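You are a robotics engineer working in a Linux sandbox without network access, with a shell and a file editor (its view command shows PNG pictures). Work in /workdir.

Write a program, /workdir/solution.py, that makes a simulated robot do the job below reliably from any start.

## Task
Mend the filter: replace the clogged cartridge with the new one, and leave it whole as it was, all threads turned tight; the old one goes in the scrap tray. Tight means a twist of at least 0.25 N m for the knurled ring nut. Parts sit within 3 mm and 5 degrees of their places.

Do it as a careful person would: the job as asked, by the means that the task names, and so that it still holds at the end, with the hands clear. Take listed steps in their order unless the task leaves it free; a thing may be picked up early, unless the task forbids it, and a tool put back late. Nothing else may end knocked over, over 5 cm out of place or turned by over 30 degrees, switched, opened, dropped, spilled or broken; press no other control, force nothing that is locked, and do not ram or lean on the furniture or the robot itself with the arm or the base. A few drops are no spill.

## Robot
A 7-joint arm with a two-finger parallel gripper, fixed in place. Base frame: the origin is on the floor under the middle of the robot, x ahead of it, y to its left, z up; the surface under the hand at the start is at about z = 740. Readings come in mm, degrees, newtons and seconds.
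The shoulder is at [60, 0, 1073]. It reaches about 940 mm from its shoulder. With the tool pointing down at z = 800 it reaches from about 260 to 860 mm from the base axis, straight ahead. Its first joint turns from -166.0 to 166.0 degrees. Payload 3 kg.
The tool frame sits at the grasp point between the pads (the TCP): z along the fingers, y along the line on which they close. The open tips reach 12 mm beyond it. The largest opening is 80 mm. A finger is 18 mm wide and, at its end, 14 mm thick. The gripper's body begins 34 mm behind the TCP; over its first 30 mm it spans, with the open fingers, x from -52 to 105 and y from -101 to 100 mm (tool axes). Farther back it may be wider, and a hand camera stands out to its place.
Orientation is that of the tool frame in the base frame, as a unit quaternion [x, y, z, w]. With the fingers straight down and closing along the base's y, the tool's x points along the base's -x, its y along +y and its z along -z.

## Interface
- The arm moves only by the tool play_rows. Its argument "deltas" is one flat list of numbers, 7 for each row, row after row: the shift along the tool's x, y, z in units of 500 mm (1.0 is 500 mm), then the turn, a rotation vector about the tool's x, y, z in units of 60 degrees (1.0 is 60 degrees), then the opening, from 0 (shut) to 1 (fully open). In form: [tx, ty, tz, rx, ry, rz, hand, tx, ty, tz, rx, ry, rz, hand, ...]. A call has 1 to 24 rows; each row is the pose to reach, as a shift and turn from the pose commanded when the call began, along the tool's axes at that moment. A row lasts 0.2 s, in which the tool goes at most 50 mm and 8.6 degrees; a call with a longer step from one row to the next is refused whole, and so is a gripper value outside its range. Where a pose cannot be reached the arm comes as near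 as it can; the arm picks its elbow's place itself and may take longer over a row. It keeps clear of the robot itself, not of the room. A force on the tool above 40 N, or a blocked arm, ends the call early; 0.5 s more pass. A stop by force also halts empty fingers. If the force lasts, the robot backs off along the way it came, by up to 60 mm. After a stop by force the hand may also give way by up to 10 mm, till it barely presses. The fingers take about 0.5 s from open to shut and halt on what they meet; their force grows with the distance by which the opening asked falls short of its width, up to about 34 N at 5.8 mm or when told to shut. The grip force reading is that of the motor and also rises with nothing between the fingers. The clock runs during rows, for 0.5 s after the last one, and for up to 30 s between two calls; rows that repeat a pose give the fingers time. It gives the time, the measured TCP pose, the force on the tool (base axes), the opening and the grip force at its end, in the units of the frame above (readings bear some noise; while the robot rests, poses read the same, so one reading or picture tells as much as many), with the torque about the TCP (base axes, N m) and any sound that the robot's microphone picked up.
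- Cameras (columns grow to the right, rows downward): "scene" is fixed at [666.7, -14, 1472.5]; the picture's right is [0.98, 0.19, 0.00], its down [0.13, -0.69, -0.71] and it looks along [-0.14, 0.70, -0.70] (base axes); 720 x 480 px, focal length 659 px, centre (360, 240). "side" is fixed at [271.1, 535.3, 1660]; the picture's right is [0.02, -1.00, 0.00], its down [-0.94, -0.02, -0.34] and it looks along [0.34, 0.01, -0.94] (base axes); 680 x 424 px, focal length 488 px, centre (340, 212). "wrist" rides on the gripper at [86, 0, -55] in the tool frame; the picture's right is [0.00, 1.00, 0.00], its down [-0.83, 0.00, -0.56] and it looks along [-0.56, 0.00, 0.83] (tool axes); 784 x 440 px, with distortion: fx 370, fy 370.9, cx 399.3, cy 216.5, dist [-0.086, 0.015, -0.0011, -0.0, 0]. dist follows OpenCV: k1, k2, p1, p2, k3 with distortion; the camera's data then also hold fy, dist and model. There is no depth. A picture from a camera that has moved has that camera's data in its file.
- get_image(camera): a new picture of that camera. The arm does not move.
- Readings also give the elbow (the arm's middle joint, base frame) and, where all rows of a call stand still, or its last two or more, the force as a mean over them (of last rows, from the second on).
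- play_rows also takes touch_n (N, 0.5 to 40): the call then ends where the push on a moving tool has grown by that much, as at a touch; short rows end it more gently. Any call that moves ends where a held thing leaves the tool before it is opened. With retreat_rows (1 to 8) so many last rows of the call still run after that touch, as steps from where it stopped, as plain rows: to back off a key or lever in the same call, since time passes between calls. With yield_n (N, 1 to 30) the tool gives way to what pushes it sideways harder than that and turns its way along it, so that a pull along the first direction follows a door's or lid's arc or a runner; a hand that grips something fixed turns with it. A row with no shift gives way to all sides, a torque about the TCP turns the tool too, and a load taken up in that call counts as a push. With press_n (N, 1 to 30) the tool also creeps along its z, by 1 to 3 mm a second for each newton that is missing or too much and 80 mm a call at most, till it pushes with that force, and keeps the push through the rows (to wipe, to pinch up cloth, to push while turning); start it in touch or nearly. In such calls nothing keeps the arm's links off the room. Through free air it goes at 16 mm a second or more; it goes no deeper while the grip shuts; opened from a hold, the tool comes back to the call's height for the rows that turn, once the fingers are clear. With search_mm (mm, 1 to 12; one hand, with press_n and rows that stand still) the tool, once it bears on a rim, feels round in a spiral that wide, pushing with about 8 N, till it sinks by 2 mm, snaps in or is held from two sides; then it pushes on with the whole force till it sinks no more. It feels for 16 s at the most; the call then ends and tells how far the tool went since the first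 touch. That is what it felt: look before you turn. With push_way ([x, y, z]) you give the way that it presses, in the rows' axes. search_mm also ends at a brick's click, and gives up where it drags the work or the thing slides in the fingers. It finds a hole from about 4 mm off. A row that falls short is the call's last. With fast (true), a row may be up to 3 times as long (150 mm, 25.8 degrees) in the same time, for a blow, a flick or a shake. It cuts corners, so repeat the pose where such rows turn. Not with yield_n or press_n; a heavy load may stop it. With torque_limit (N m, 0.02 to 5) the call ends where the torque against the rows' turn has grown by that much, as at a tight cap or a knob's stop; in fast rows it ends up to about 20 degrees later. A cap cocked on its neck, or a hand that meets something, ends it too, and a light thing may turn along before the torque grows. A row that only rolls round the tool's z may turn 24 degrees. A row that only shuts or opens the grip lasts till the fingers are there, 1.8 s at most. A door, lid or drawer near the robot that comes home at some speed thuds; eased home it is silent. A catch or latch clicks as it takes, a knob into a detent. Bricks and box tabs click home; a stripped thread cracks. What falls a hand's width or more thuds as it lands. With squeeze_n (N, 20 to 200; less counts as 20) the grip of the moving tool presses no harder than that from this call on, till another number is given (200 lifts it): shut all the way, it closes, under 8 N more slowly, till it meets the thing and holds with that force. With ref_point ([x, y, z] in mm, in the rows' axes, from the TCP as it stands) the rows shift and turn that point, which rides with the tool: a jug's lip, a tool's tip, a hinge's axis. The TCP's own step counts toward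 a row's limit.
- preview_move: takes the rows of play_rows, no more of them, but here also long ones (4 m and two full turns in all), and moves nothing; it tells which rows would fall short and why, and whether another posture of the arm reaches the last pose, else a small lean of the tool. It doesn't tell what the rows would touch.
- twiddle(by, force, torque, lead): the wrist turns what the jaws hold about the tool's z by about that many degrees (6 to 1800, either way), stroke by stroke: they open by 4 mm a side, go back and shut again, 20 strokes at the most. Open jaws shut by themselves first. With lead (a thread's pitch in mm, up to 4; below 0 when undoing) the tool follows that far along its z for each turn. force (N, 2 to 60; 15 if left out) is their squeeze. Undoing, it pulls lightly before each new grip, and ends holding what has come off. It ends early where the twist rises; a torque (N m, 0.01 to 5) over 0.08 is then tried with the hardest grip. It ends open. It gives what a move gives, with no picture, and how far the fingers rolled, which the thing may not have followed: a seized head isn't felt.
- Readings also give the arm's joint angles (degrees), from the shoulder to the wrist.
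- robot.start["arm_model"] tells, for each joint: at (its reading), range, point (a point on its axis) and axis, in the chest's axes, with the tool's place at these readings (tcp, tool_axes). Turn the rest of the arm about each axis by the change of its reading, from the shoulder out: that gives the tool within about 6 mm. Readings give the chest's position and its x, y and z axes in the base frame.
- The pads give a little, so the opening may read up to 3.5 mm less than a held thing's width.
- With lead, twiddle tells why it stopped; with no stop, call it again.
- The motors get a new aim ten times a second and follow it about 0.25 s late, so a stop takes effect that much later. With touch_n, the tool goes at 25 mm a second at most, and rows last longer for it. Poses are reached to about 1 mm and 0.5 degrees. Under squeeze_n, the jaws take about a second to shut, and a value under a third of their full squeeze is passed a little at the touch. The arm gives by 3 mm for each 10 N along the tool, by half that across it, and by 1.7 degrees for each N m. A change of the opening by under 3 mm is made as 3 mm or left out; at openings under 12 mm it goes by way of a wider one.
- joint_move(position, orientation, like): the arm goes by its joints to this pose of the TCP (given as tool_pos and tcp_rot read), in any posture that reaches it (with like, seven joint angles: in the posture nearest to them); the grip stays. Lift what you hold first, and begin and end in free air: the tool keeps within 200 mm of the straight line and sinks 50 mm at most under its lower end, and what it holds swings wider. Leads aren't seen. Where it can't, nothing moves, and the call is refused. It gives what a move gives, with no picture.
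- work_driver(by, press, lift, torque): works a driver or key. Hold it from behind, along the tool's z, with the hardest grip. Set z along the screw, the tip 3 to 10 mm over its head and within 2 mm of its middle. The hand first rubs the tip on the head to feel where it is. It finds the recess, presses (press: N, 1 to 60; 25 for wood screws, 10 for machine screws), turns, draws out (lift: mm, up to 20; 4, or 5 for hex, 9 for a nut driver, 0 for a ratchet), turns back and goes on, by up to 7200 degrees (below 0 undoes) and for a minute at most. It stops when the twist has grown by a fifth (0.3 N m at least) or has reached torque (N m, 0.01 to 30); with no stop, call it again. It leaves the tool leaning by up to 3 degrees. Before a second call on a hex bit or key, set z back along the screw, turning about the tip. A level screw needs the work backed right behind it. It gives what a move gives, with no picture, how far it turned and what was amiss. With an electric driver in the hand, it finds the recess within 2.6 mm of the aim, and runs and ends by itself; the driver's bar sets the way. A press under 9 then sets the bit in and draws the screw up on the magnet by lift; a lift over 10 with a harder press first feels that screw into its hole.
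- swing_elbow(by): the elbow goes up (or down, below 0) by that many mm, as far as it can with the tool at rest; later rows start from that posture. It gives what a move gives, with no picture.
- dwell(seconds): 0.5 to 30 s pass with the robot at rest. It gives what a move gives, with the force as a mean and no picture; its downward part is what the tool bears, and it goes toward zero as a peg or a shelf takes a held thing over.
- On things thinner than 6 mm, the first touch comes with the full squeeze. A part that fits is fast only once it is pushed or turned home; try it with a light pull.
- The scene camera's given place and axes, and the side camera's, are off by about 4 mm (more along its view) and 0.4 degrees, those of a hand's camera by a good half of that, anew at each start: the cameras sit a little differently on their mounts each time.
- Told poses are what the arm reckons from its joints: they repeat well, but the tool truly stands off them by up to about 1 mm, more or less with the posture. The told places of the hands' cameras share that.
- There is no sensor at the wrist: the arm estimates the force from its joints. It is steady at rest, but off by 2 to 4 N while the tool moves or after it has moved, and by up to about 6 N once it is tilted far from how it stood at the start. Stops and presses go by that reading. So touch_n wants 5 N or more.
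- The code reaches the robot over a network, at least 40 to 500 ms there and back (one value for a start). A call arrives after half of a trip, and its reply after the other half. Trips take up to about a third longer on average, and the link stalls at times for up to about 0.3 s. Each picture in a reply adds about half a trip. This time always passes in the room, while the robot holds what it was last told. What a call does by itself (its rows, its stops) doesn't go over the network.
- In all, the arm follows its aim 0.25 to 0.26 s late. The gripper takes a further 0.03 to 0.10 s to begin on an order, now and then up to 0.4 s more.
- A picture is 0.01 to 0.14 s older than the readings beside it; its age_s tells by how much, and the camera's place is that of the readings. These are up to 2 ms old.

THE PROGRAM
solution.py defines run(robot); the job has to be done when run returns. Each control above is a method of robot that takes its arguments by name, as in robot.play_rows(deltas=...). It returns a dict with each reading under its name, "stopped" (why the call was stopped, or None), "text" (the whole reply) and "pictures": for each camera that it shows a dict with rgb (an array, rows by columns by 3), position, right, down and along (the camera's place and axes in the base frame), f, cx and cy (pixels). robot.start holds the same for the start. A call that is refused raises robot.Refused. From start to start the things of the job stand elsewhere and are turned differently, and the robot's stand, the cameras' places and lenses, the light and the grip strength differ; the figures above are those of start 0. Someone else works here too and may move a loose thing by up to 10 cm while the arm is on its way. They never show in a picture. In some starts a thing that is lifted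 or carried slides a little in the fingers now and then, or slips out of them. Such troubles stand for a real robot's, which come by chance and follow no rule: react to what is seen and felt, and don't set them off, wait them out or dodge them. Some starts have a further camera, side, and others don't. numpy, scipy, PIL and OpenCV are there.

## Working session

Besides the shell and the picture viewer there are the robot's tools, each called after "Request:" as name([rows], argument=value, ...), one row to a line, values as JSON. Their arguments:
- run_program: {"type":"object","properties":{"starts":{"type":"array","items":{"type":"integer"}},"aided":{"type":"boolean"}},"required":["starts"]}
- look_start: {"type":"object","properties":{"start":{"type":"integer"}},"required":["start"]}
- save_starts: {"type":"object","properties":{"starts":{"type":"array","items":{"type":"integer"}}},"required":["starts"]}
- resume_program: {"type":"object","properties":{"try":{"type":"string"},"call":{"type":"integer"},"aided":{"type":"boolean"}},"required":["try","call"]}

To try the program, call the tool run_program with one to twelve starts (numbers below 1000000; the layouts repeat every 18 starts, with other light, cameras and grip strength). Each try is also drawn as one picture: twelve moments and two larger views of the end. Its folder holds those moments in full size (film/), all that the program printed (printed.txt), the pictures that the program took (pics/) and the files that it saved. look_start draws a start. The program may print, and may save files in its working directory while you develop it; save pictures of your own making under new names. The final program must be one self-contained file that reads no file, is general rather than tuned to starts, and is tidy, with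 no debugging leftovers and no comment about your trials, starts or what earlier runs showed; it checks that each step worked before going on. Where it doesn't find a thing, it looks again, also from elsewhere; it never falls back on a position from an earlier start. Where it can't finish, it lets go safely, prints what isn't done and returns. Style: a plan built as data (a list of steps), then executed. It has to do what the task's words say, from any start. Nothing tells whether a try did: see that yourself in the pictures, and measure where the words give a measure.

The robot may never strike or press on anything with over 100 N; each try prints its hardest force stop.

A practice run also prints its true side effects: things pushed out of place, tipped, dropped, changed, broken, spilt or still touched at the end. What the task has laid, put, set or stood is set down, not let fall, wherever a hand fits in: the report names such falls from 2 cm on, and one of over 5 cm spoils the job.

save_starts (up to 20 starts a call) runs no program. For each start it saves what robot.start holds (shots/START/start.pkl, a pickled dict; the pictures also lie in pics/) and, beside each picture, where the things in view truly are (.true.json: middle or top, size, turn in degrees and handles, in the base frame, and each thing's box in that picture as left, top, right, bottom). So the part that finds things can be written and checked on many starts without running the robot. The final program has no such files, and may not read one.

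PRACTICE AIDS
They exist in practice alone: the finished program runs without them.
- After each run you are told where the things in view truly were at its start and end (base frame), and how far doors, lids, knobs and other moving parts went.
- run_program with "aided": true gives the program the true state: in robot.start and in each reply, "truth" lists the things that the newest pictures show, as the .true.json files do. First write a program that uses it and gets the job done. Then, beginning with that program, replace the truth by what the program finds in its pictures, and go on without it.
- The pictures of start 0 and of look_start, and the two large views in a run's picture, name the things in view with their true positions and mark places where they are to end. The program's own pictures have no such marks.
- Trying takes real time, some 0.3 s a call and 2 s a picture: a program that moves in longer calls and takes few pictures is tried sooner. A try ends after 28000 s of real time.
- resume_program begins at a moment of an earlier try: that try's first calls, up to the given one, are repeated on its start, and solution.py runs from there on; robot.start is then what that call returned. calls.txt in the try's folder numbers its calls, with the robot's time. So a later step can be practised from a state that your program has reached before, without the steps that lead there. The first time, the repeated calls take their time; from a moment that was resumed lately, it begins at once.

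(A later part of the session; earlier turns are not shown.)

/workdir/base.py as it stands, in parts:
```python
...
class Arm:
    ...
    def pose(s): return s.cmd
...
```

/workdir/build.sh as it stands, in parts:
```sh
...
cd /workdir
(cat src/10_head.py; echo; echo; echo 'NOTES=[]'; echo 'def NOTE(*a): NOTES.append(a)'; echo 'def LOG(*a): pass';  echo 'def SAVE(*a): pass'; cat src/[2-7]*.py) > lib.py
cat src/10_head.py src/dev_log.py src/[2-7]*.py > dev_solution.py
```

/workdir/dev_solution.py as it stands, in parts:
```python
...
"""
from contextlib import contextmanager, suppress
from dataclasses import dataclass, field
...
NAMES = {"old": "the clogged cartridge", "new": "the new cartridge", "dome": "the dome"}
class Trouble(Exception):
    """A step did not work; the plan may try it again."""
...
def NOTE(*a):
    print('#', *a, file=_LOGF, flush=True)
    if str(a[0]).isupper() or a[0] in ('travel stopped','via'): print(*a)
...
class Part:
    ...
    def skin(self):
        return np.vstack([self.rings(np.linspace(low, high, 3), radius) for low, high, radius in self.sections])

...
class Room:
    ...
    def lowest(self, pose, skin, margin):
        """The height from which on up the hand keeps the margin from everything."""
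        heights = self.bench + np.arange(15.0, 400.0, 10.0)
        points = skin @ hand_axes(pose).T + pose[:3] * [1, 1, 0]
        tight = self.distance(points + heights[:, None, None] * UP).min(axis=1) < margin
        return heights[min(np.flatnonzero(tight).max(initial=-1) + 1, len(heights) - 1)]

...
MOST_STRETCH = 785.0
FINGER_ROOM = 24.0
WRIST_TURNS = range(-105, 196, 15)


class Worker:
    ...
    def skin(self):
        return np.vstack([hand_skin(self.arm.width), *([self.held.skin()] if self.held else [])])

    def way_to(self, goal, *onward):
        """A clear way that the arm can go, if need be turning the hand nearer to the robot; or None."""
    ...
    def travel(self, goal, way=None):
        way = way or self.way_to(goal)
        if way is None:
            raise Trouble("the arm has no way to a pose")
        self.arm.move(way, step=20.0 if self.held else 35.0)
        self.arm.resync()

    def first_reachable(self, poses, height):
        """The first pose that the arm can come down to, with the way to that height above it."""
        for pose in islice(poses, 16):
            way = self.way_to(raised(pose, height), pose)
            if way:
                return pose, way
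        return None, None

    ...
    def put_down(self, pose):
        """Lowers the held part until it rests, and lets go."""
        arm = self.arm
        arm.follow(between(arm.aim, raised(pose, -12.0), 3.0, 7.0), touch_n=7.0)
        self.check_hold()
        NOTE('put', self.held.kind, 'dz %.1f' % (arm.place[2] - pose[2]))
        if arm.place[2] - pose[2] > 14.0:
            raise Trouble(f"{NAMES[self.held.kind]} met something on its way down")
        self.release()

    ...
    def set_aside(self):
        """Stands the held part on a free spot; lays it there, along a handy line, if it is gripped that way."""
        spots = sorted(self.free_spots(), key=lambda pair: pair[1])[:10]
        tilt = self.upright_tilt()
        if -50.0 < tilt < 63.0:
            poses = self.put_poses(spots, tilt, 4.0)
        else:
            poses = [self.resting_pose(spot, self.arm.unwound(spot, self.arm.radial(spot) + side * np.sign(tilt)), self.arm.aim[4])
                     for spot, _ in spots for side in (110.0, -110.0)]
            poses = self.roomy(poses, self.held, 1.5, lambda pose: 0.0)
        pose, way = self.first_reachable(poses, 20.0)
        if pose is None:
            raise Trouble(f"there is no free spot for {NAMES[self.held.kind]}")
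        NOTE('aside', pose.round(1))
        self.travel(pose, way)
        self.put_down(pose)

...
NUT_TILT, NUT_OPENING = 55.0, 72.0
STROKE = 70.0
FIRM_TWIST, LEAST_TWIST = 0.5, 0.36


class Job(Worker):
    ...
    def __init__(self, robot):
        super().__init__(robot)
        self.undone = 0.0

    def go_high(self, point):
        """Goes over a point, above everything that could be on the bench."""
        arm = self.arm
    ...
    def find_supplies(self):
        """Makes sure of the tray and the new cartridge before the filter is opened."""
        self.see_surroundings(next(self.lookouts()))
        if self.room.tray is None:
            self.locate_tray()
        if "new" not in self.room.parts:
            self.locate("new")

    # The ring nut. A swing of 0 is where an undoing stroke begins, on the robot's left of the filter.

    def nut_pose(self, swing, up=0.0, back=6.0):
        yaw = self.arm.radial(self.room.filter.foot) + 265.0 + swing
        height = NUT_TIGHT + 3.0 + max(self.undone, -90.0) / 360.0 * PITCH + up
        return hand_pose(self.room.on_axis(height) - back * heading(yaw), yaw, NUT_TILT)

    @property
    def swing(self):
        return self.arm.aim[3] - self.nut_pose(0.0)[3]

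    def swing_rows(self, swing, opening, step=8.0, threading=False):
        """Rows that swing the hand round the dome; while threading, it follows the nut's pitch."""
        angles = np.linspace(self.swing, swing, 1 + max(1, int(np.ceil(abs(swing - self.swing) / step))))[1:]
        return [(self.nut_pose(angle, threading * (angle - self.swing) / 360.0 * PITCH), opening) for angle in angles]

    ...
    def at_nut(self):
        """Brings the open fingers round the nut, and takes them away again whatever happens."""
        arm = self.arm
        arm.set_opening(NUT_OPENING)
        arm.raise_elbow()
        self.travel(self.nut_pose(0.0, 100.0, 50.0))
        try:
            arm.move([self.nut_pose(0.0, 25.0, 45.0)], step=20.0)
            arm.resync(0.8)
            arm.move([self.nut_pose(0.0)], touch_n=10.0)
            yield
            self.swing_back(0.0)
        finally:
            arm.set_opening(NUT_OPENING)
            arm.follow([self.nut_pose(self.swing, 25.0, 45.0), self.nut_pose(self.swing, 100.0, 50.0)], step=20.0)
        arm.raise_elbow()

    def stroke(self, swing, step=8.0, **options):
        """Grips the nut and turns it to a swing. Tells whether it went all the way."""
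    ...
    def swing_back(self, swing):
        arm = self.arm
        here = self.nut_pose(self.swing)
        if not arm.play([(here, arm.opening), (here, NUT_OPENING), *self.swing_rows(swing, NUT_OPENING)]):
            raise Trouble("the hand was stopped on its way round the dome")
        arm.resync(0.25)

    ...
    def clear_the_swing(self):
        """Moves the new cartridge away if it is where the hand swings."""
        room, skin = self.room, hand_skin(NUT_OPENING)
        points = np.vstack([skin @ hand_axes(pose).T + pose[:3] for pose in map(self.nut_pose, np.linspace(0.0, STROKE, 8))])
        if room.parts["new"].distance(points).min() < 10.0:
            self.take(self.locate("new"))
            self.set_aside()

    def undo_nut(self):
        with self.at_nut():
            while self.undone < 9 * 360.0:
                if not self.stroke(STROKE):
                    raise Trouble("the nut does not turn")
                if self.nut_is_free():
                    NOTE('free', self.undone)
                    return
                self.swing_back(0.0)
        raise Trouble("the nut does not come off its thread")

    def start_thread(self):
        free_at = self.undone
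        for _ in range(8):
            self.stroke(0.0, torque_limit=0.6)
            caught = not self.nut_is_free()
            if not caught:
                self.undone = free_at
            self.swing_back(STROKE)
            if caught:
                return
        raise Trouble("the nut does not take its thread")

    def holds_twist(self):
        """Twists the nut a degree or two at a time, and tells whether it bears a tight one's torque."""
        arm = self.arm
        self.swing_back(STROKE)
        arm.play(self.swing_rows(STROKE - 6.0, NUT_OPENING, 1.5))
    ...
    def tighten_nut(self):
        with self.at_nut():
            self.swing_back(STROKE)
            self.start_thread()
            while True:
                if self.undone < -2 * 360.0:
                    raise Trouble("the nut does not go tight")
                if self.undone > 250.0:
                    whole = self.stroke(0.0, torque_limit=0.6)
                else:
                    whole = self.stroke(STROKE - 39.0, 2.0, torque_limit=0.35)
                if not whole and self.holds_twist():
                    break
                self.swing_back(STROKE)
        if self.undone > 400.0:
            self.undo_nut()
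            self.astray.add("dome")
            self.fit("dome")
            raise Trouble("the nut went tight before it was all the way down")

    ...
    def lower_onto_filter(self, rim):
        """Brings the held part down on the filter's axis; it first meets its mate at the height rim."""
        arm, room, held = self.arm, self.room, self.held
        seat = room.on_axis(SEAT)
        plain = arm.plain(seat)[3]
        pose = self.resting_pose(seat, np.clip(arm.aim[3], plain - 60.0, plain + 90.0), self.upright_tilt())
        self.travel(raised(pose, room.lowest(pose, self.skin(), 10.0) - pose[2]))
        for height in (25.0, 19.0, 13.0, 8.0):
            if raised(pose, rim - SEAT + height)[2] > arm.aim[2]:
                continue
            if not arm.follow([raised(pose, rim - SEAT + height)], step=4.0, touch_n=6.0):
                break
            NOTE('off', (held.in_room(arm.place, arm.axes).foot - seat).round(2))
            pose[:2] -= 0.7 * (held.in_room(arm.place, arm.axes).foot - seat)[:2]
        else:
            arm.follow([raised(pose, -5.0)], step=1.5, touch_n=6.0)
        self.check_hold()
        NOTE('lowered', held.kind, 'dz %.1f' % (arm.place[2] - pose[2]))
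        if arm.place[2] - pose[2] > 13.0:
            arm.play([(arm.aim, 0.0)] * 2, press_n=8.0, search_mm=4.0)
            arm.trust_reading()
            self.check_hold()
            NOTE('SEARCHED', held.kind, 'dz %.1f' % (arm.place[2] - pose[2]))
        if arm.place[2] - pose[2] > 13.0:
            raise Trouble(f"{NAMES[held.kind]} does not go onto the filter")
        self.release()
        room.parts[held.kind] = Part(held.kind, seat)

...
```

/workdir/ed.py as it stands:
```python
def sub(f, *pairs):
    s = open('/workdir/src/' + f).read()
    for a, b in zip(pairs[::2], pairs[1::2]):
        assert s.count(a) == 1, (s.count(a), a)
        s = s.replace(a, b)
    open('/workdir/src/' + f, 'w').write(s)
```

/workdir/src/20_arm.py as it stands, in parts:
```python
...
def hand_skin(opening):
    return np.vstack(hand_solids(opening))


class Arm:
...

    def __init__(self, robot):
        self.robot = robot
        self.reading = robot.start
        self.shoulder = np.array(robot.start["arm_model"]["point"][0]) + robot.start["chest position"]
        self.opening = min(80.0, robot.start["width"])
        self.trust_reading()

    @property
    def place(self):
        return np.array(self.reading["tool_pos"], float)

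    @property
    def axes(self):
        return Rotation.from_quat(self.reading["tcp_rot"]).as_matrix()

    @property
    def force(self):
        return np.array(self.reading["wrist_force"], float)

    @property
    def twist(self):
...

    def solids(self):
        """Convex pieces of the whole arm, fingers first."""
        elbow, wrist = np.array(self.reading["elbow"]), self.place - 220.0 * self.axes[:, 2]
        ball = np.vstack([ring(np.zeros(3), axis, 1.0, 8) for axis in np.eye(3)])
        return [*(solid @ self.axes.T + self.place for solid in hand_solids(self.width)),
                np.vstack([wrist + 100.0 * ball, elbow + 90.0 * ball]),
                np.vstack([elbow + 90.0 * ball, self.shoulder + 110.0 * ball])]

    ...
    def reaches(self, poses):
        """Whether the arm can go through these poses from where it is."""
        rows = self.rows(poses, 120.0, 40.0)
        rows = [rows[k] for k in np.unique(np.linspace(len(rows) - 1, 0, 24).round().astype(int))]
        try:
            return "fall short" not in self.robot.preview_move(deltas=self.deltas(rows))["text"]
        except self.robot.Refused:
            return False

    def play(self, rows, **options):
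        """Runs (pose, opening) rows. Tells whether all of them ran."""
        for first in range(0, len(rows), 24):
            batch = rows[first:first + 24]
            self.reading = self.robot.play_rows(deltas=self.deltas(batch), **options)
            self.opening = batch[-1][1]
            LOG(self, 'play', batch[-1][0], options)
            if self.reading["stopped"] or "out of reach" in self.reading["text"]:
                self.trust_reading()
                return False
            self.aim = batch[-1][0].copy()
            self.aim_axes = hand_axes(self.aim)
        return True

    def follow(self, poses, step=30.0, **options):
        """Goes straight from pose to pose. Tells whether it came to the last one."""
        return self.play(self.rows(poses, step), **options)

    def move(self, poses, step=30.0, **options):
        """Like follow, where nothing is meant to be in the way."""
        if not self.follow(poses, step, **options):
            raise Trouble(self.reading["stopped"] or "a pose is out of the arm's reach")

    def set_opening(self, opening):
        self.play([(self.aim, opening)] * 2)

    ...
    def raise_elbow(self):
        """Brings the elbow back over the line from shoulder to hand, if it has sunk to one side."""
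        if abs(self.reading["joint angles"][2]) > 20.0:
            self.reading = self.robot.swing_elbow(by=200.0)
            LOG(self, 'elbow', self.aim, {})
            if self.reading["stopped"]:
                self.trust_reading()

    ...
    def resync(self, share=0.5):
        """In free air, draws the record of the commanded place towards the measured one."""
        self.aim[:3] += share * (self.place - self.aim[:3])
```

```bash
cd /workdir && for s in 2 12 4; do n=$(grep -n "TWIST" runs/015_start$s/log.txt | tail -1 | cut -d: -f1); sed -n "$((n-16)),$((n+3))p" runs/015_start$s/log.txt | python3 -c "
import sys,re
for l in sys.stdin:
    l=re.sub(r' ([NODT])\[[^\]]*\]/-?\d+/\d+','',l.rstrip()); l=re.sub(r'\[\"stopped.*',' STOP',l); l=re.sub(r\"\['stopped.*\",' STOP',l)
    print(l.replace(', ',',')[:250])
"; echo; done
```

```text
789.6 play [642.0,-144.1,798.2,250.5,55.0] d [0.3,0.4,0.3] F [2.5,-1.6,0.5] T [0.29,0.22,-0.35] w 59.4 g 44.3 q [27,51,-32,100,-29,59,-48] {'torque_limit': 0.6} R[640,-150,795]/-174/0
793.0 play [635.3,-145.9,798.2,320.5,55.0] d [-0.3,0.1,-0.1] F [3.3,-0.2,0.7] T [0.25,0.59,-0.08] w 72.6 g 0.1 q [34,45,-44,118,-145,16,12]  R[640,-150,795]/-173/0
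796.7 play [642.0,-144.1,797.8,250.5,55.0] d [0.3,-0.2,-0.2] F [3.5,-1.9,0.9] T [0.52,0.65,-0.45] w 59.4 g 43.9 q [27,51,-32,100,-29,59,-49] {'torque_limit': 0.6} R[640,-150,794]/117/0
799.8 play [635.3,-145.9,797.8,320.5,55.0] d [0.3,0.4,0.2] F [3.5,-0.8,-0.1] T [0.12,0.46,-0.21] w 72.3 g 0.1 q [34,45,-44,118,-145,16,13]  R[640,-150,794]/117/0
806.8 play [638.8,-143.9,797.6,281.5,55.0] d [0.1,-0.0,0.4] F [1.2,-0.5,0.9] T [0.24,0.32,-0.19] w 59.4 g 44.4 q [38,48,-45,118,-55,28,-44] {'torque_limit': 0.35} R[640,-150,794]/79/0
809.5 play [635.3,-145.9,797.6,320.5,55.0] d [0.4,-0.2,0.5] F [3.5,-0.8,1.4] T [0.28,0.49,-0.01] w 72.3 g 0.1 q [35,46,-45,117,-146,15,15]  R[640,-150,794]/79/0
815.5 play [638.8,-143.9,797.3,281.5,55.0] d [0.3,-0.3,0.3] F [2.3,-1.5,-0.2] T [0.19,0.41,-0.05] w 59.4 g 44.0 q [40,49,-47,118,-52,27,-46] {'torque_limit': 0.35} R[640,-150,794]/40/0
818.8 play [635.3,-145.9,797.3,320.5,55.0] d [-0.0,-0.7,0.2] F [3.4,-1.1,1.2] T [0.26,0.53,-0.02] w 72.3 g 0.0 q [15,35,-26,121,-139,25,-5]  R[640,-150,794]/40/0
824.6 play [638.8,-143.9,797.1,281.5,55.0] d [0.3,-0.2,0.3] F [3.7,-0.1,0.9] T [0.43,0.72,-0.34] w 58.5 g 44.2 q [19,39,-24,116,-72,40,-36] {'torque_limit': 0.35} R[640,-150,794]/1/0
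827.2 play [635.3,-145.9,797.1,320.5,55.0] d [0.6,0.1,0.6] F [3.5,0.4,0.1] T [0.08,0.49,-0.04] w 71.7 g 0.0 q [17,36,-28,120,-139,24,-4]  R[640,-150,794]/1/0
833.3 play [638.8,-143.9,796.9,281.5,55.0] d [0.1,0.1,0.3] F [3.3,-0.9,0.9] T [0.37,0.56,-0.3] w 59.1 g 43.8 q [22,40,-27,116,-70,39,-37] {'torque_limit': 0.35} R[640,-150,794]/-38/0
835.7 play [635.3,-145.9,796.9,320.5,55.0] d [0.2,0.4,0.9] F [3.0,-0.9,0.6] T [0.23,0.45,-0.02] w 72.0 g 0.1 q [19,37,-30,120,-140,23,-2]  R[640,-150,794]/-38/0
839.2 play [638.8,-143.9,796.7,281.5,55.0] d [-2.4,-0.9,0.4] F [3.5,-1.7,0.8] T [0.72,0.08,0.18] w 59.4 g 44.6 q [25,40,-36,120,-114,22,-15] {'torque_limit': 0.35} R[640,-150,793]/-51/0  STOP
841.2 play [635.3,-145.9,796.8,320.5,55.0] d [0.1,0.3,0.8] F [3.9,0.5,0.4] T [0.26,0.54,-0.15] w 71.4 g 0.0 q [20,37,-31,120,-140,23,-1]  R[640,-150,793]/-50/0
842.8 play [635.8,-145.5,796.8,314.5,55.0] d [0.2,0.5,0.3] F [4.1,0.9,1.1] T [0.24,0.5,-0.23] w 71.4 g 0.0 q [23,38,-34,120,-128,22,-7]  R[640,-150,793]/-50/0
845.2 play [635.9,-145.4,796.8,313.0,55.0] d [0.0,0.3,0.4] F [2.4,-2.2,1.0] T [0.37,0.51,0.43] w 59.4 g 44.7 q [23,39,-34,120,-126,22,-8]  R[640,-150,793]/-51/0
# TWIST -0.23 [0.66] 40
848.3 play [642.0,-144.1,796.8,250.5,55.0] d [0.2,0.3,-0.4] F [2.3,-1.2,0.5] T [0.46,0.28,-0.28] w 72.3 g 0.0 q [19,48,-22,99,-38,62,-43]  R[640,-150,793]/-52/0
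849.5 play [642.0,-144.0,796.7,250.5,55.0] d [0.3,0.3,-0.1] F [2.3,-1.3,0.4] T [0.46,0.28,-0.28] w 72.3 g 0.1 q [19,48,-22,100,-38,62,-43]  R[640,-150,793]/-52/0
851.7 play [656.6,-102.6,896.8,250.5,55.0] d [-0.2,-0.1,0.5] F [2.8,-1.3,0.6] T [0.38,0.18,-0.47] w 72.3 g 0.1 q [24,38,-23,99,-37,72,-48]  R[640,-150,793]/-52/0

867.5 play [554.7,492.4,797.5,309.4,55.0] d [0.7,-0.6,0.1] F [-0.1,-1.6,-0.3] T [0.14,0.08,0.35] w 59.2 g 44.4 q [75,65,-28,71,-27,69,-56] {'torque_limit': 0.6} R[559,488,794]/160/0
871.2 play [552.9,485.8,797.5,379.4,55.0] d [0.0,0.7,-0.1] F [-4.5,-3.0,0.0] T [0.26,-0.23,0.26] w 72.2 g 0.1 q [103,92,-78,106,-46,-32,-46]  R[559,488,794]/163/0
878.1 play [552.9,489.8,797.2,340.4,55.0] d [0.2,0.1,-0.5] F [-3.0,-2.6,-0.4] T [0.4,-0.2,0.41] w 58.9 g 44.6 q [89,59,-43,98,-39,31,-60] {'torque_limit': 0.35} R[559,488,794]/124/0
880.6 play [552.9,485.8,797.2,379.4,55.0] d [0.9,-0.2,-0.0] F [-4.1,-1.9,-0.5] T [0.36,-0.13,0.15] w 72.0 g 0.0 q [103,91,-77,107,-44,-32,-50]  R[559,488,794]/124/0
888.5 play [552.9,489.8,797.0,340.4,55.0] d [0.2,-0.1,-0.1] F [-2.3,-3.2,-0.7] T [0.36,-0.18,0.54] w 58.8 g 44.7 q [91,60,-45,98,-36,29,-62] {'torque_limit': 0.35} R[559,488,794]/85/0
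891.2 play [552.9,485.8,797.0,379.4,55.0] d [0.2,0.1,0.3] F [-5.1,-2.9,-0.3] T [0.33,-0.38,0.24] w 71.8 g 0.1 q [102,88,-74,108,-42,-30,-55]  R[559,488,794]/85/0
897.5 play [552.9,489.8,796.8,340.4,55.0] d [0.0,-0.1,-0.1] F [-2.7,-2.9,-1.3] T [0.33,-0.35,0.31] w 59.4 g 44.7 q [91,61,-46,98,-33,29,-63] {'torque_limit': 0.35} R[559,488,794]/46/0
900.2 play [552.9,485.8,796.8,379.4,55.0] d [0.3,-0.4,0.5] F [-4.8,-2.9,0.2] T [0.34,-0.19,0.21] w 72.4 g 0.1 q [102,88,-74,108,-42,-30,-55]  R[559,488,794]/46/0
906.2 play [552.9,489.8,796.6,340.4,55.0] d [-0.1,-0.2,0.2] F [-2.5,-4.1,-0.1] T [0.44,-0.33,0.5] w 59.4 g 44.3 q [92,61,-46,99,-33,28,-64] {'torque_limit': 0.35} R[559,488,794]/7/0
908.7 play [552.9,485.8,796.6,379.4,55.0] d [0.1,-0.5,0.1] F [-4.8,-3.1,-0.4] T [0.39,-0.27,0.17] w 72.4 g 0.2 q [102,86,-72,109,-40,-29,-59]  R[559,488,794]/8/0
911.8 play [552.9,489.8,796.4,340.4,55.0] d [-0.1,-3.3,0.1] F [-2.6,-2.0,0.8] T [0.68,0.06,0.34] w 58.7 g 44.4 q [101,75,-65,109,-42,-12,-60] {'torque_limit': 0.35} R[559,488,793]/-2/0  STOP
913.8 play [552.9,485.8,796.5,379.4,55.0] d [0.2,0.1,0.3] F [-4.7,-3.7,-0.3] T [0.37,-0.2,0.33] w 71.5 g 0.0 q [101,84,-71,109,-38,-28,-62]  R[559,488,793]/-1/0
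915.6 play [552.7,486.4,796.5,373.4,55.0] d [-0.5,0.5,-0.1] F [-5.7,-3.8,-1.1] T [0.56,-0.32,0.33] w 71.5 g 0.1 q [101,79,-68,109,-42,-19,-60]  R[559,488,793]/-1/0
918.0 play [552.7,486.5,796.5,371.9,55.0] d [-0.9,-0.0,-0.5] F [-4.7,-4.6,-0.3] T [0.58,0.01,0.53] w 58.7 g 43.4 q [101,77,-67,109,-42,-17,-60]  R[559,488,793]/-1/0
919.3 play [552.6,486.7,796.5,370.4,55.0] d [-1.2,-0.1,-0.5] F [-7.6,-7.1,-1.0] T [0.55,-0.04,0.73] w 58.5 g 43.2 q [101,76,-66,109,-43,-15,-60]  R[559,488,793]/-2/0
920.7 play [552.6,486.8,796.5,368.9,55.0] d [-1.2,-0.0,-0.5] F [-6.9,-7.3,-0.8] T [0.53,-0.27,0.86] w 58.7 g 42.7 q [100,75,-65,109,-43,-13,-60]  R[559,488,793]/-3/0
# TWIST 0.33 [0.2  0.4  0.53] 40
923.9 play [554.7,492.4,796.5,309.4,55.0] d [-0.5,0.0,-0.4] F [-0.7,-1.9,-0.7] T [0.26,-0.06,0.25] w 71.5 g 0.1 q [83,69,-40,72,-15,66,-61]  R[559,488,793]/-3/0
925.2 play [554.6,492.4,796.4,309.4,55.0] d [-0.3,0.1,-0.1] F [-0.9,-2.2,-0.5] T [0.29,-0.06,0.27] w 71.5 g 0.1 q [83,69,-40,72,-15,66,-61]  R[559,488,793]/-3/0
927.6 play [526.8,526.4,896.5,309.4,55.0] d [-0.5,-0.4,-0.1] F [-1.0,-1.6,0.3] T [0.24,0.01,0.22] w 71.5 g 0.0 q [87,61,-42,71,-16,75,-65]  R[559,488,793]/-3/0

746.5 play [635.4,-46.5,796.6,319.5,55.0] d [0.3,-0.1,0.5] F [-1.6,-1.0,0.5] T [0.05,-0.09,0.31] w 59.1 g 31.6 q [43,42,-43,122,-120,18,-6]  R[640,-50,794]/14/0
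747.6 play [635.5,-46.4,796.6,318.0,55.0] d [0.3,-0.1,0.5] F [-1.6,-0.5,0.3] T [-0.07,0.07,0.27] w 59.1 g 31.7 q [44,42,-44,122,-116,18,-8]  R[640,-50,794]/12/0
748.7 play [635.6,-46.3,796.6,316.5,55.0] d [0.3,-0.1,0.5] F [-1.2,-0.5,1.5] T [-0.1,0.15,0.1] w 59.1 g 32.4 q [44,43,-44,122,-112,18,-10]  R[640,-50,794]/10/0
749.8 play [635.7,-46.2,796.6,315.0,55.0] d [0.3,-0.1,0.5] F [-1.7,-0.7,0.4] T [-0.05,-0.06,0.14] w 59.1 g 31.9 q [45,43,-45,122,-109,18,-12]  R[640,-50,794]/9/0
750.9 play [635.8,-46.1,796.6,313.5,55.0] d [0.4,-0.1,0.4] F [-1.4,-0.7,0.6] T [-0.14,0.06,0.26] w 59.1 g 31.8 q [45,43,-45,122,-105,18,-14]  R[640,-50,794]/8/0
752.0 play [635.9,-46.0,796.6,312.0,55.0] d [0.4,-0.1,0.4] F [-1.1,-0.4,0.0] T [-0.25,-0.06,0.26] w 59.1 g 32.0 q [45,43,-45,122,-101,18,-17]  R[640,-50,794]/6/0
753.1 play [636.0,-45.9,796.6,310.5,55.0] d [0.4,-0.1,0.4] F [-1.0,-1.0,-0.3] T [-0.2,0.02,0.25] w 59.1 g 31.6 q [45,43,-45,122,-98,19,-19]  R[640,-50,794]/5/0
754.2 play [636.1,-45.8,796.6,309.0,55.0] d [0.4,-0.1,0.4] F [-1.2,-0.8,-0.5] T [-0.14,-0.09,0.28] w 59.1 g 31.8 q [45,43,-45,122,-95,19,-21]  R[640,-50,794]/3/0
755.3 play [636.3,-45.7,796.6,307.5,55.0] d [0.1,-0.2,0.5] F [-1.3,-1.1,-0.4] T [-0.15,-0.17,0.37] w 59.1 g 31.2 q [45,43,-44,122,-92,20,-23]  R[640,-50,794]/2/0
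756.4 play [636.4,-45.6,796.6,306.0,55.0] d [0.1,-0.2,0.5] F [-1.3,-1.2,-0.4] T [-0.23,-0.03,0.35] w 59.1 g 31.3 q [45,43,-44,122,-89,21,-25]  R[640,-50,794]/0/0
# TWIST 0.21 [ 0.05  0.05  0.1   0.06 -0.11 -0.07  0.05  0.05  0.04  0.07  0.16  0.14] 85
758.5 play [634.7,-47.4,796.6,330.0,55.0] d [0.4,-0.3,0.0] F [-0.9,-0.2,1.3] T [0.08,0.23,0.24] w 72.2 g 0.0 q [39,39,-39,122,-143,21,6]  R[640,-50,794]/0/0
764.6 play [637.8,-44.8,796.4,291.0,55.0] d [0.0,-0.3,0.0] F [-1.3,-1.7,1.2] T [0.12,-0.22,0.46] w 59.3 g 32.0 q [44,43,-40,121,-63,30,-38] {'torque_limit': 0.35} R[640,-50,793]/-38/0  STOP
766.7 play [634.7,-47.4,796.4,330.0,55.0] d [0.6,0.6,0.3] F [0.4,-1.4,0.2] T [0.13,0.28,0.09] w 72.3 g 0.1 q [41,41,-41,122,-144,20,9]  R[640,-50,793]/-38/0
768.2 play [635.1,-46.9,796.4,324.0,55.0] d [0.2,-0.6,0.3] F [-0.2,-0.9,0.4] T [0.18,0.31,0.34] w 72.3 g 0.1 q [46,44,-46,121,-132,16,5]  R[640,-50,793]/-38/0
770.5 play [635.2,-46.8,796.4,322.5,55.0] d [0.2,-0.3,0.2] F [-1.8,-3.4,1.2] T [0.47,-0.01,1.09] w 59.5 g 31.7 q [46,45,-47,120,-130,16,4]  R[640,-50,793]/-39/0
# TWIST 0.34 [0.75] 46
773.4 play [641.0,-44.5,796.4,260.0,55.0] d [-0.4,0.1,0.3] F [-1.1,0.1,1.3] T [0.12,0.12,0.17] w 71.6 g 0.1 q [38,49,-32,104,-31,58,-46]  R[640,-50,793]/-39/0
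774.5 play [640.9,-44.5,796.4,260.0,55.0] d [0.2,-0.3,0.1] F [-0.8,0.0,1.6] T [0.1,0.14,0.14] w 71.6 g 0.1 q [38,49,-33,104,-31,57,-46]  R[640,-50,793]/-39/0
776.6 play [648.6,-1.2,896.4,260.0,55.0] d [-0.1,-0.1,0.1] F [-1.0,-0.3,1.4] T [0.03,-0.02,0.24] w 71.6 g 0.1 q [43,39,-34,103,-31,68,-50]  R[640,-50,793]/-39/0
```

```bash
cd /workdir && cat ed.py && python3 - <<'EOF'
from ed import sub
sub('20_arm.py',
'''        rows = self.rows(poses, 120.0, 40.0)
        rows = [rows[k] for k in np.unique(np.linspace(len(rows) - 1, 0, 24).round().astype(int))]
''','''        for coarseness in (1.0, 1.4, 2.0, 3.0, 5.0):
            rows = self.rows(poses, 40.0 * coarseness, 7.0 * coarseness)
            if len(rows) <= 24:
                break
        rows = [rows[k] for k in np.unique(np.linspace(len(rows) - 1, 0, 24).round().astype(int))]
''',
'''    def solids(self):
''','''    @property
    def fell_short(self):
        return "out of reach" in self.reading["text"]

    def solids(self):
''',
'''self.reading["stopped"] or "out of reach" in self.reading["text"]:''','''self.reading["stopped"] or self.fell_short:''')
sub('60_hand.py',
'''FINGER_ROOM = 24.0
''','''FINGER_ROOM = 24.0
MOST_SLIDE = 18.0
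''',
'''        return np.vstack([hand_skin(self.arm.width), *([self.held.skin()] if self.held else [])])
''','''        """Points on the hand and on what it holds, also where that would be if it slid down."""
        points = [hand_skin(self.arm.width)]
        if self.held:
            points += [self.held.skin(), self.held.skin() - MOST_SLIDE * self.arm.aim_axes[2]]
        return np.vstack(points)
''',
'''        if arm.place[2] - pose[2] > 14.0:
            raise Trouble(f"{NAMES[self.held.kind]} met''','''        if arm.place[2] - pose[2] > MOST_SLIDE + 5.0:
            raise Trouble(f"{NAMES[self.held.kind]} met''',
'''self.first_reachable(poses, 20.0)''','''self.first_reachable(poses, MOST_SLIDE + 14.0)''')
sub('70_job.py',
'''STROKE = 70.0
FIRM_TWIST, LEAST_TWIST = 0.5, 0.36
''','''ARCS = [(265.0, 70.0), (280.0, 55.0), (265.0, 50.0)]
FIRM_TWIST, LEAST_TWIST = 0.45, 0.35
''',
'''        self.undone = 0.0

''','''        self.undone = 0.0
        self.arcs = deque(ARCS)

''',
'''    # The ring nut. A swing of 0 is where an undoing stroke begins, on the robot's left of the filter.
''','''    # The ring nut. The hand swings on an arc (first yaw, span) on the robot's left of the filter;
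    # a swing of 0 is where an undoing stroke begins.
''',
'''+ 265.0 + swing''','''+ self.arcs[0][0] + swing''',
'''    def swing_rows(self''','''    @property
    def span(self):
        return self.arcs[0][1]

    def swing_rows(self''',
'''        self.travel(self.nut_pose(0.0, 100.0, 50.0))
        try:
            arm.move([self.nut_pose(0.0, 25.0, 45.0)], step=20.0)
            arm.resync(0.8)
            arm.move([self.nut_pose(0.0)], touch_n=10.0)
            yield
            self.swing_back(0.0)
        finally:
            arm.set_opening(NUT_OPENING)
            arm.follow([self.nut_pose(self.swing, 25.0, 45.0), self.nut_pose(self.swing, 100.0, 50.0)], step=20.0)
        arm.raise_elbow()
''','''        for _ in ARCS:
            way = self.way_to(self.nut_pose(0.0, 100.0, 50.0), self.nut_pose(0.0, 25.0, 45.0), self.nut_pose(0.0))
            if way:
                break
            self.arcs.rotate(-1)
        self.travel(self.nut_pose(0.0, 100.0, 50.0), way)
        try:
            arm.move([self.nut_pose(0.0, 25.0, 45.0)], step=20.0)
            arm.resync(0.8)
            arm.move([self.nut_pose(0.0)], touch_n=10.0)
            yield
            self.swing_back(0.0)
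        finally:
            fell_short = arm.fell_short
            arm.set_opening(NUT_OPENING)
            arm.follow([self.nut_pose(self.swing, 25.0, 45.0), self.nut_pose(self.swing, 100.0, 50.0)], step=20.0)
            if fell_short:
                self.arcs.rotate(-1)
        arm.raise_elbow()
''',
'''np.linspace(0.0, STROKE, 8)''','''np.linspace(0.0, self.span, 8)''',
'''if not self.stroke(STROKE):''','''if not self.stroke(self.span):''',
'''            self.swing_back(STROKE)
            if caught:''','''            self.swing_back(self.span)
            if caught:''',
'''        self.swing_back(STROKE)
        arm.play(self.swing_rows(STROKE - 6.0, NUT_OPENING, 1.5))
        idle, rises = arm.twist, []
        while len(rises) < 12 and max(rises, default=0.0) < FIRM_TWIST:
            self.stroke(self.swing - 1.5, 0.75)
            rises.append(arm.twist - idle)
        NOTE('TWIST', idle, np.round(rises, 2), round(self.undone))
        return rises[-1] >= FIRM_TWIST or min(rises[-3:]) >= LEAST_TWIST
''','''        self.swing_back(self.span)
        idle, rises = [], [0.0, 0.0]
        for _ in range(3):
            arm.play(self.swing_rows(self.swing - 4.0, NUT_OPENING, 1.5))
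            idle.append(arm.twist)
        while len(rises) < 14 and min(rises[-2:]) < FIRM_TWIST:
            self.stroke(self.swing - (1.5 if rises[-1] < FIRM_TWIST else 0.8), 0.75)
            rises.append(arm.twist - np.mean(idle))
        NOTE('TWIST', idle, np.round(rises[2:], 2), round(self.undone))
        return min(rises[-2:]) >= FIRM_TWIST or np.mean(rises[-4:]) >= LEAST_TWIST
''',
'''            self.swing_back(STROKE)
            self.start_thread()''','''            self.swing_back(self.span)
            self.start_thread()''',
'''self.stroke(STROKE - 39.0''','''self.stroke(self.span - 39.0''',
'''                self.swing_back(STROKE)
        if self.undone > 400''','''                self.swing_back(self.span)
        if self.undone > 400''',
'''room.lowest(pose, self.skin(), 10.0)''','''room.lowest(pose, self.skin(), 8.0)''')
sub('10_head.py','from contextlib','from collections import deque\nfrom contextlib')
EOF
grep -n STROKE src/*.py; ./build.sh && cp dev_solution.py solution.py
```

```text
def sub(f, *pairs):
    s = open('/workdir/src/' + f).read()
    for a, b in zip(pairs[::2], pairs[1::2]):
        assert s.count(a) == 1, (s.count(a), a)
        s = s.replace(a, b)
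    open('/workdir/src/' + f, 'w').write(s)
```

Request:
run_program(starts=[6,0,9,15,14,16,1,10], aided=true)

```text
start 6: the program ran to its end; ended at 1020 s after 475 calls; force stops 0; side effects: none; picture: runs/016_start6/film.png
truly, at the start (base frame, mm): new cartridge middle [564.0, -715.0, 767.0], turned 64.0 degrees; filter dome middle [523.0, -594.0, 827.0], turned -135.0 degrees; knurled ring nut middle [523.0, -594.0, 793.0], turned -135.0 degrees; clogged cartridge middle [523.0, -594.0, 817.0], turned -135.0 degrees; oilf scrap top [571.0, -369.0, 744.0], turned -94.0 degrees; scrap tray middle [571.0, -369.0, 754.0], turned -94.0 degrees
truly, at the end (base frame, mm): new cartridge middle [524.0, -594.0, 817.0], turned 53.0 degrees; filter dome middle [524.0, -595.0, 827.0], turned -128.0 degrees; knurled ring nut middle [523.0, -594.0, 793.0], turned -66.0 degrees; clogged cartridge middle [571.0, -371.0, 771.0], turned -118.0 degrees; oilf scrap top [571.0, -369.0, 744.0], turned -94.0 degrees; scrap tray middle [571.0, -369.0, 754.0], turned -94.0 degrees
TWIST [0.09, 0.18, 0.15] [0.67 0.67] 62

start 0: the program ran to its end; ended at 943 s after 415 calls; force stops 0; side effects: none; picture: runs/016_start0/film.png
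truly, at the start (base frame, mm): new cartridge middle [760.0, 477.0, 767.0], turned 65.0 degrees; filter dome middle [594.0, 523.0, 827.0], turned -45.0 degrees; knurled ring nut middle [594.0, 523.0, 793.0], turned -45.0 degrees; clogged cartridge middle [594.0, 523.0, 817.0], turned -45.0 degrees; oilf scrap top [424.0, 633.0, 744.0], turned -73.0 degrees; scrap tray middle [424.0, 633.0, 754.0], turned -73.0 degrees
truly, at the end (base frame, mm): new cartridge middle [594.0, 524.0, 817.0], turned 64.0 degrees; filter dome middle [594.0, 523.0, 827.0], turned -46.0 degrees; knurled ring nut middle [594.0, 523.0, 793.0], turned -37.0 degrees; clogged cartridge middle [425.0, 634.0, 771.0], turned -45.0 degrees; oilf scrap top [424.0, 633.0, 744.0], turned -73.0 degrees; scrap tray middle [424.0, 633.0, 754.0], turned -73.0 degrees
TWIST [-0.33, -0.28, -0.06] [0.66 0.83] 25

start 9: the program ran to its end; ended at 282 s after 170 calls; force stops 0; side effects: none; picture: runs/016_start9/film.png
truly, at the start (base frame, mm): new cartridge middle [607.0, 378.0, 767.0], turned -37.0 degrees; filter dome middle [594.0, 523.0, 827.0], turned -45.0 degrees; knurled ring nut middle [594.0, 523.0, 793.0], turned -45.0 degrees; clogged cartridge middle [594.0, 523.0, 817.0], turned -45.0 degrees; oilf scrap top [344.0, 663.0, 744.0], turned -14.0 degrees
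truly, at the end (base frame, mm): new cartridge middle [607.0, 378.0, 767.0], turned -37.0 degrees; filter dome middle [594.0, 523.0, 827.0], turned -45.0 degrees; knurled ring nut middle [594.0, 523.0, 793.0], turned -45.0 degrees; clogged cartridge middle [594.0, 523.0, 817.0], turned -45.0 degrees; oilf scrap top [344.0, 663.0, 744.0], turned -14.0 degrees; scrap tray middle [344.0, 663.0, 754.0], turned -14.0 degrees; leaflet middle [671.0, 749.0, 873.0], turned -49.0 degrees
Trouble while trying to find the filter: the filter is nowhere to be seen
Trouble while trying to find the filter: the filter is nowhere to be seen
Trouble while trying to measure the filter: the arm has no way to a pose
Trouble while trying to measure the filter: the arm has no way to a pose
Trouble while trying to measure the filter: the arm has no way to a pose
Trouble while trying to measure the filter: the arm has no way to a pose
Trouble while trying to measure the filter: the arm has no way to a pose
Not done: measure the filter; find the new cartridge and the scrap tray; make room for the hand beside the filter; undo the ring nut; set the dome and its nut aside; put the clogged cartridge in the scrap tray; fit the new cartridge; put the dome and its nut back; turn the ring nut tight; make sure that the clogged cartridge is in the scrap tray; take the hand clear (the arm has no way to a pose).

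start 15: the program ran to its end; ended at 374 s after 220 calls; force stops 0; side effects: none; picture: runs/016_start15/film.png
truly, at the start (base frame, mm): new cartridge middle [688.0, 402.0, 767.0], turned -92.0 degrees; filter dome middle [594.0, 523.0, 827.0], turned -45.0 degrees; knurled ring nut middle [594.0, 523.0, 793.0], turned -45.0 degrees; clogged cartridge middle [594.0, 523.0, 817.0], turned -45.0 degrees; oilf scrap top [491.0, 680.0, 744.0], turned -54.0 degrees
truly, at the end (base frame, mm): new cartridge middle [688.0, 402.0, 767.0], turned -92.0 degrees; filter dome middle [594.0, 523.0, 827.0], turned -45.0 degrees; knurled ring nut middle [594.0, 523.0, 793.0], turned -45.0 degrees; clogged cartridge middle [594.0, 523.0, 817.0], turned -45.0 degrees; oilf scrap top [491.0, 680.0, 744.0], turned -54.0 degrees
Trouble while trying to find the filter: the filter is nowhere to be seen
Trouble while trying to find the filter: the filter is nowhere to be seen
Trouble while trying to find the filter: the filter is nowhere to be seen
Trouble while trying to find the filter: the filter is nowhere to be seen
Trouble while trying to find the filter: the filter is nowhere to be seen
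Not done: find the filter; measure the filter; find the new cartridge and the scrap tray; make room for the hand beside the filter; undo the ring nut; set the dome and its nut aside; put the clogged cartridge in the scrap tray; fit the new cartridge; put the dome and its nut back; turn the ring nut tight; make sure that the clogged cartridge is in the scrap tray; take the hand clear (the filter is nowhere to be seen).

start 14: the program ran to its end; ended at 938 s after 420 calls; force stops 0; side effects: none; picture: runs/016_start14/film.png
truly, at the start (base frame, mm): new cartridge middle [818.0, 270.0, 767.0], turned 118.0 degrees; filter dome middle [665.0, 382.0, 827.0], turned -45.0 degrees; knurled ring nut middle [665.0, 382.0, 793.0], turned -45.0 degrees; clogged cartridge middle [665.0, 382.0, 817.0], turned -45.0 degrees; oilf scrap top [412.0, 497.0, 744.0], turned -10.0 degrees; scrap tray middle [412.0, 497.0, 754.0], turned -10.0 degrees
truly, at the end (base frame, mm): new cartridge middle [665.0, 382.0, 817.0], turned 114.0 degrees; filter dome middle [665.0, 382.0, 827.0], turned -46.0 degrees; knurled ring nut middle [665.0, 382.0, 793.0], turned -10.0 degrees; clogged cartridge middle [438.0, 492.0, 771.0], turned -22.0 degrees; oilf scrap top [412.0, 497.0, 744.0], turned -10.0 degrees; scrap tray middle [412.0, 497.0, 754.0], turned -10.0 degrees; leaflet middle [856.0, 520.0, 873.0], turned -29.0 degrees
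TWIST [0.01, -0.02, -0.15] [-0.03 -0.1   0.06  0.08  0.    0.01 -0.02  0.07  0.13  0.12 -0.01 -0.02] 102
TWIST [0.03, -0.14, -0.15] [0.59 0.13 0.91 0.94] 9

start 16: the program ran to its end; ended at 822 s after 429 calls; force stops 0; side effects: none; picture: runs/016_start16/film.png
truly, at the start (base frame, mm): new cartridge middle [678.0, 539.0, 767.0], turned -80.0 degrees; filter dome middle [665.0, 382.0, 827.0], turned -45.0 degrees; knurled ring nut middle [665.0, 382.0, 793.0], turned -45.0 degrees; clogged cartridge middle [665.0, 382.0, 817.0], turned -45.0 degrees; oilf scrap top [448.0, 552.0, 744.0], turned -66.0 degrees; scrap tray middle [448.0, 552.0, 754.0], turned -66.0 degrees
truly, at the end (base frame, mm): new cartridge middle [665.0, 382.0, 817.0], turned -65.0 degrees; filter dome middle [664.0, 382.0, 827.0], turned -45.0 degrees; knurled ring nut middle [665.0, 382.0, 793.0], turned -28.0 degrees; clogged cartridge middle [449.0, 557.0, 771.0], turned -53.0 degrees; oilf scrap top [448.0, 552.0, 744.0], turned -66.0 degrees; scrap tray middle [448.0, 552.0, 754.0], turned -66.0 degrees
TWIST [-0.24, -0.23, -0.14] [0.04 0.13 0.09 0.12 0.14 0.17 0.14 0.24 0.23 0.24 0.2  0.08] 40
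TWIST [0.08, 0.0, -0.01] [-0.11  0.56  0.29 -0.08  0.11  0.06  0.12  0.36  0.57  0.62] -33

start 1: the program ran to its end; ended at 161 s after 128 calls; force stops 2, the hardest at 46 N; side effects: none; picture: runs/016_start1/film.png
truly, at the start (base frame, mm): new cartridge middle [539.0, -56.0, 767.0], turned 127.0 degrees; filter dome middle [640.0, -50.0, 827.0], turned -90.0 degrees; knurled ring nut middle [640.0, -50.0, 793.0], turned -90.0 degrees; clogged cartridge middle [640.0, -50.0, 817.0], turned -90.0 degrees; oilf scrap top [671.0, 145.0, 744.0], turned -66.0 degrees; scrap tray middle [671.0, 145.0, 754.0], turned -66.0 degrees
truly, at the end (base frame, mm): new cartridge middle [539.0, -56.0, 767.0], turned 127.0 degrees; filter dome middle [640.0, -50.0, 827.0], turned -90.0 degrees; knurled ring nut middle [640.0, -50.0, 793.0], turned -90.0 degrees; clogged cartridge middle [640.0, -50.0, 817.0], turned -90.0 degrees; oilf scrap top [671.0, 145.0, 744.0], turned -66.0 degrees; scrap tray middle [671.0, 145.0, 754.0], turned -66.0 degrees; leaflet middle [934.0, -117.0, 873.0], turned -92.0 degrees
Trouble while trying to measure the filter: the dome is not where it showed
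Trouble while trying to measure the filter: the dome is not where it showed
Trouble while trying to measure the filter: stopped in row 3: the force on the tool passed its limit at 40 N (the readings are from after the stop); the commanded pose is now the measured one
Trouble while trying to measure the filter: the dome is not where it showed
Trouble while trying to measure the filter: the fingers did not get hold of the dome
Not done: measure the filter; find the new cartridge and the scrap tray; make room for the hand beside the filter; undo the ring nut; set the dome and its nut aside; put the clogged cartridge in the scrap tray; fit the new cartridge; put the dome and its nut back; turn the ring nut tight; make sure that the clogged cartridge is in the scrap tray; take the hand clear (the fingers did not get hold of the dome).

start 10: the program ran to its end; ended at 934 s after 501 calls; force stops 1, the hardest at 40 N; side effects: none; picture: runs/016_start10/film.png
truly, at the start (base frame, mm): new cartridge middle [679.0, 233.0, 767.0], turned 116.0 degrees; filter dome middle [590.0, 250.0, 827.0], turned -90.0 degrees; knurled ring nut middle [590.0, 250.0, 793.0], turned -90.0 degrees; clogged cartridge middle [590.0, 250.0, 817.0], turned -90.0 degrees; oilf scrap top [592.0, 420.0, 744.0], turned -101.0 degrees
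truly, at the end (base frame, mm): new cartridge middle [591.0, 250.0, 817.0], turned 116.0 degrees; filter dome middle [590.0, 250.0, 827.0], turned -90.0 degrees; knurled ring nut middle [590.0, 250.0, 793.0], turned -39.0 degrees; clogged cartridge middle [596.0, 421.0, 771.0], turned -107.0 degrees; oilf scrap top [592.0, 420.0, 744.0], turned -101.0 degrees; scrap tray middle [592.0, 420.0, 754.0], turned -101.0 degrees
Trouble while trying to put the dome and its nut back: stopped in row 7: the held thing left the tool; the commanded pose is now the measured one
TWIST [-0.28, -0.07, -0.09] [ 0.15  0.13  0.08  0.03 -0.03  0.13  0.29  0.13  0.16  0.05  0.14  0.13] 1312
TWIST [-0.28, -0.13, -0.01] [0.07 0.17 0.19 0.08 0.12 0.14 0.06 0.1  0.14 0.31 0.23 0.19] 1155
TWIST [-0.24, 0.01, -0.05] [ 0.    0.04  0.06  0.16  0.2   0.24  0.03 -0.05  0.18  0.04  0.08  0.13] 725
TWIST [-0.13, -0.11, -0.19] [-0.04 -0.09 -0.02 -0.07 -0.06  0.12  0.17 -0.01  0.14  0.21  0.26  0.27] 288
TWIST [-0.18, -0.29, -0.08] [0.16 0.18 0.11 0.25 0.24 0.21 0.2  0.21 0.21 0.29 0.06 0.34] 172
TWIST [-0.17, -0.17, -0.22] [-0.    0.05  0.23 -0.02  0.17  0.2   0.29  0.19  0.23  0.21  0.15  0.18] 80
TWIST [-0.14, -0.15, -0.19] [0.47 0.64] 52
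```

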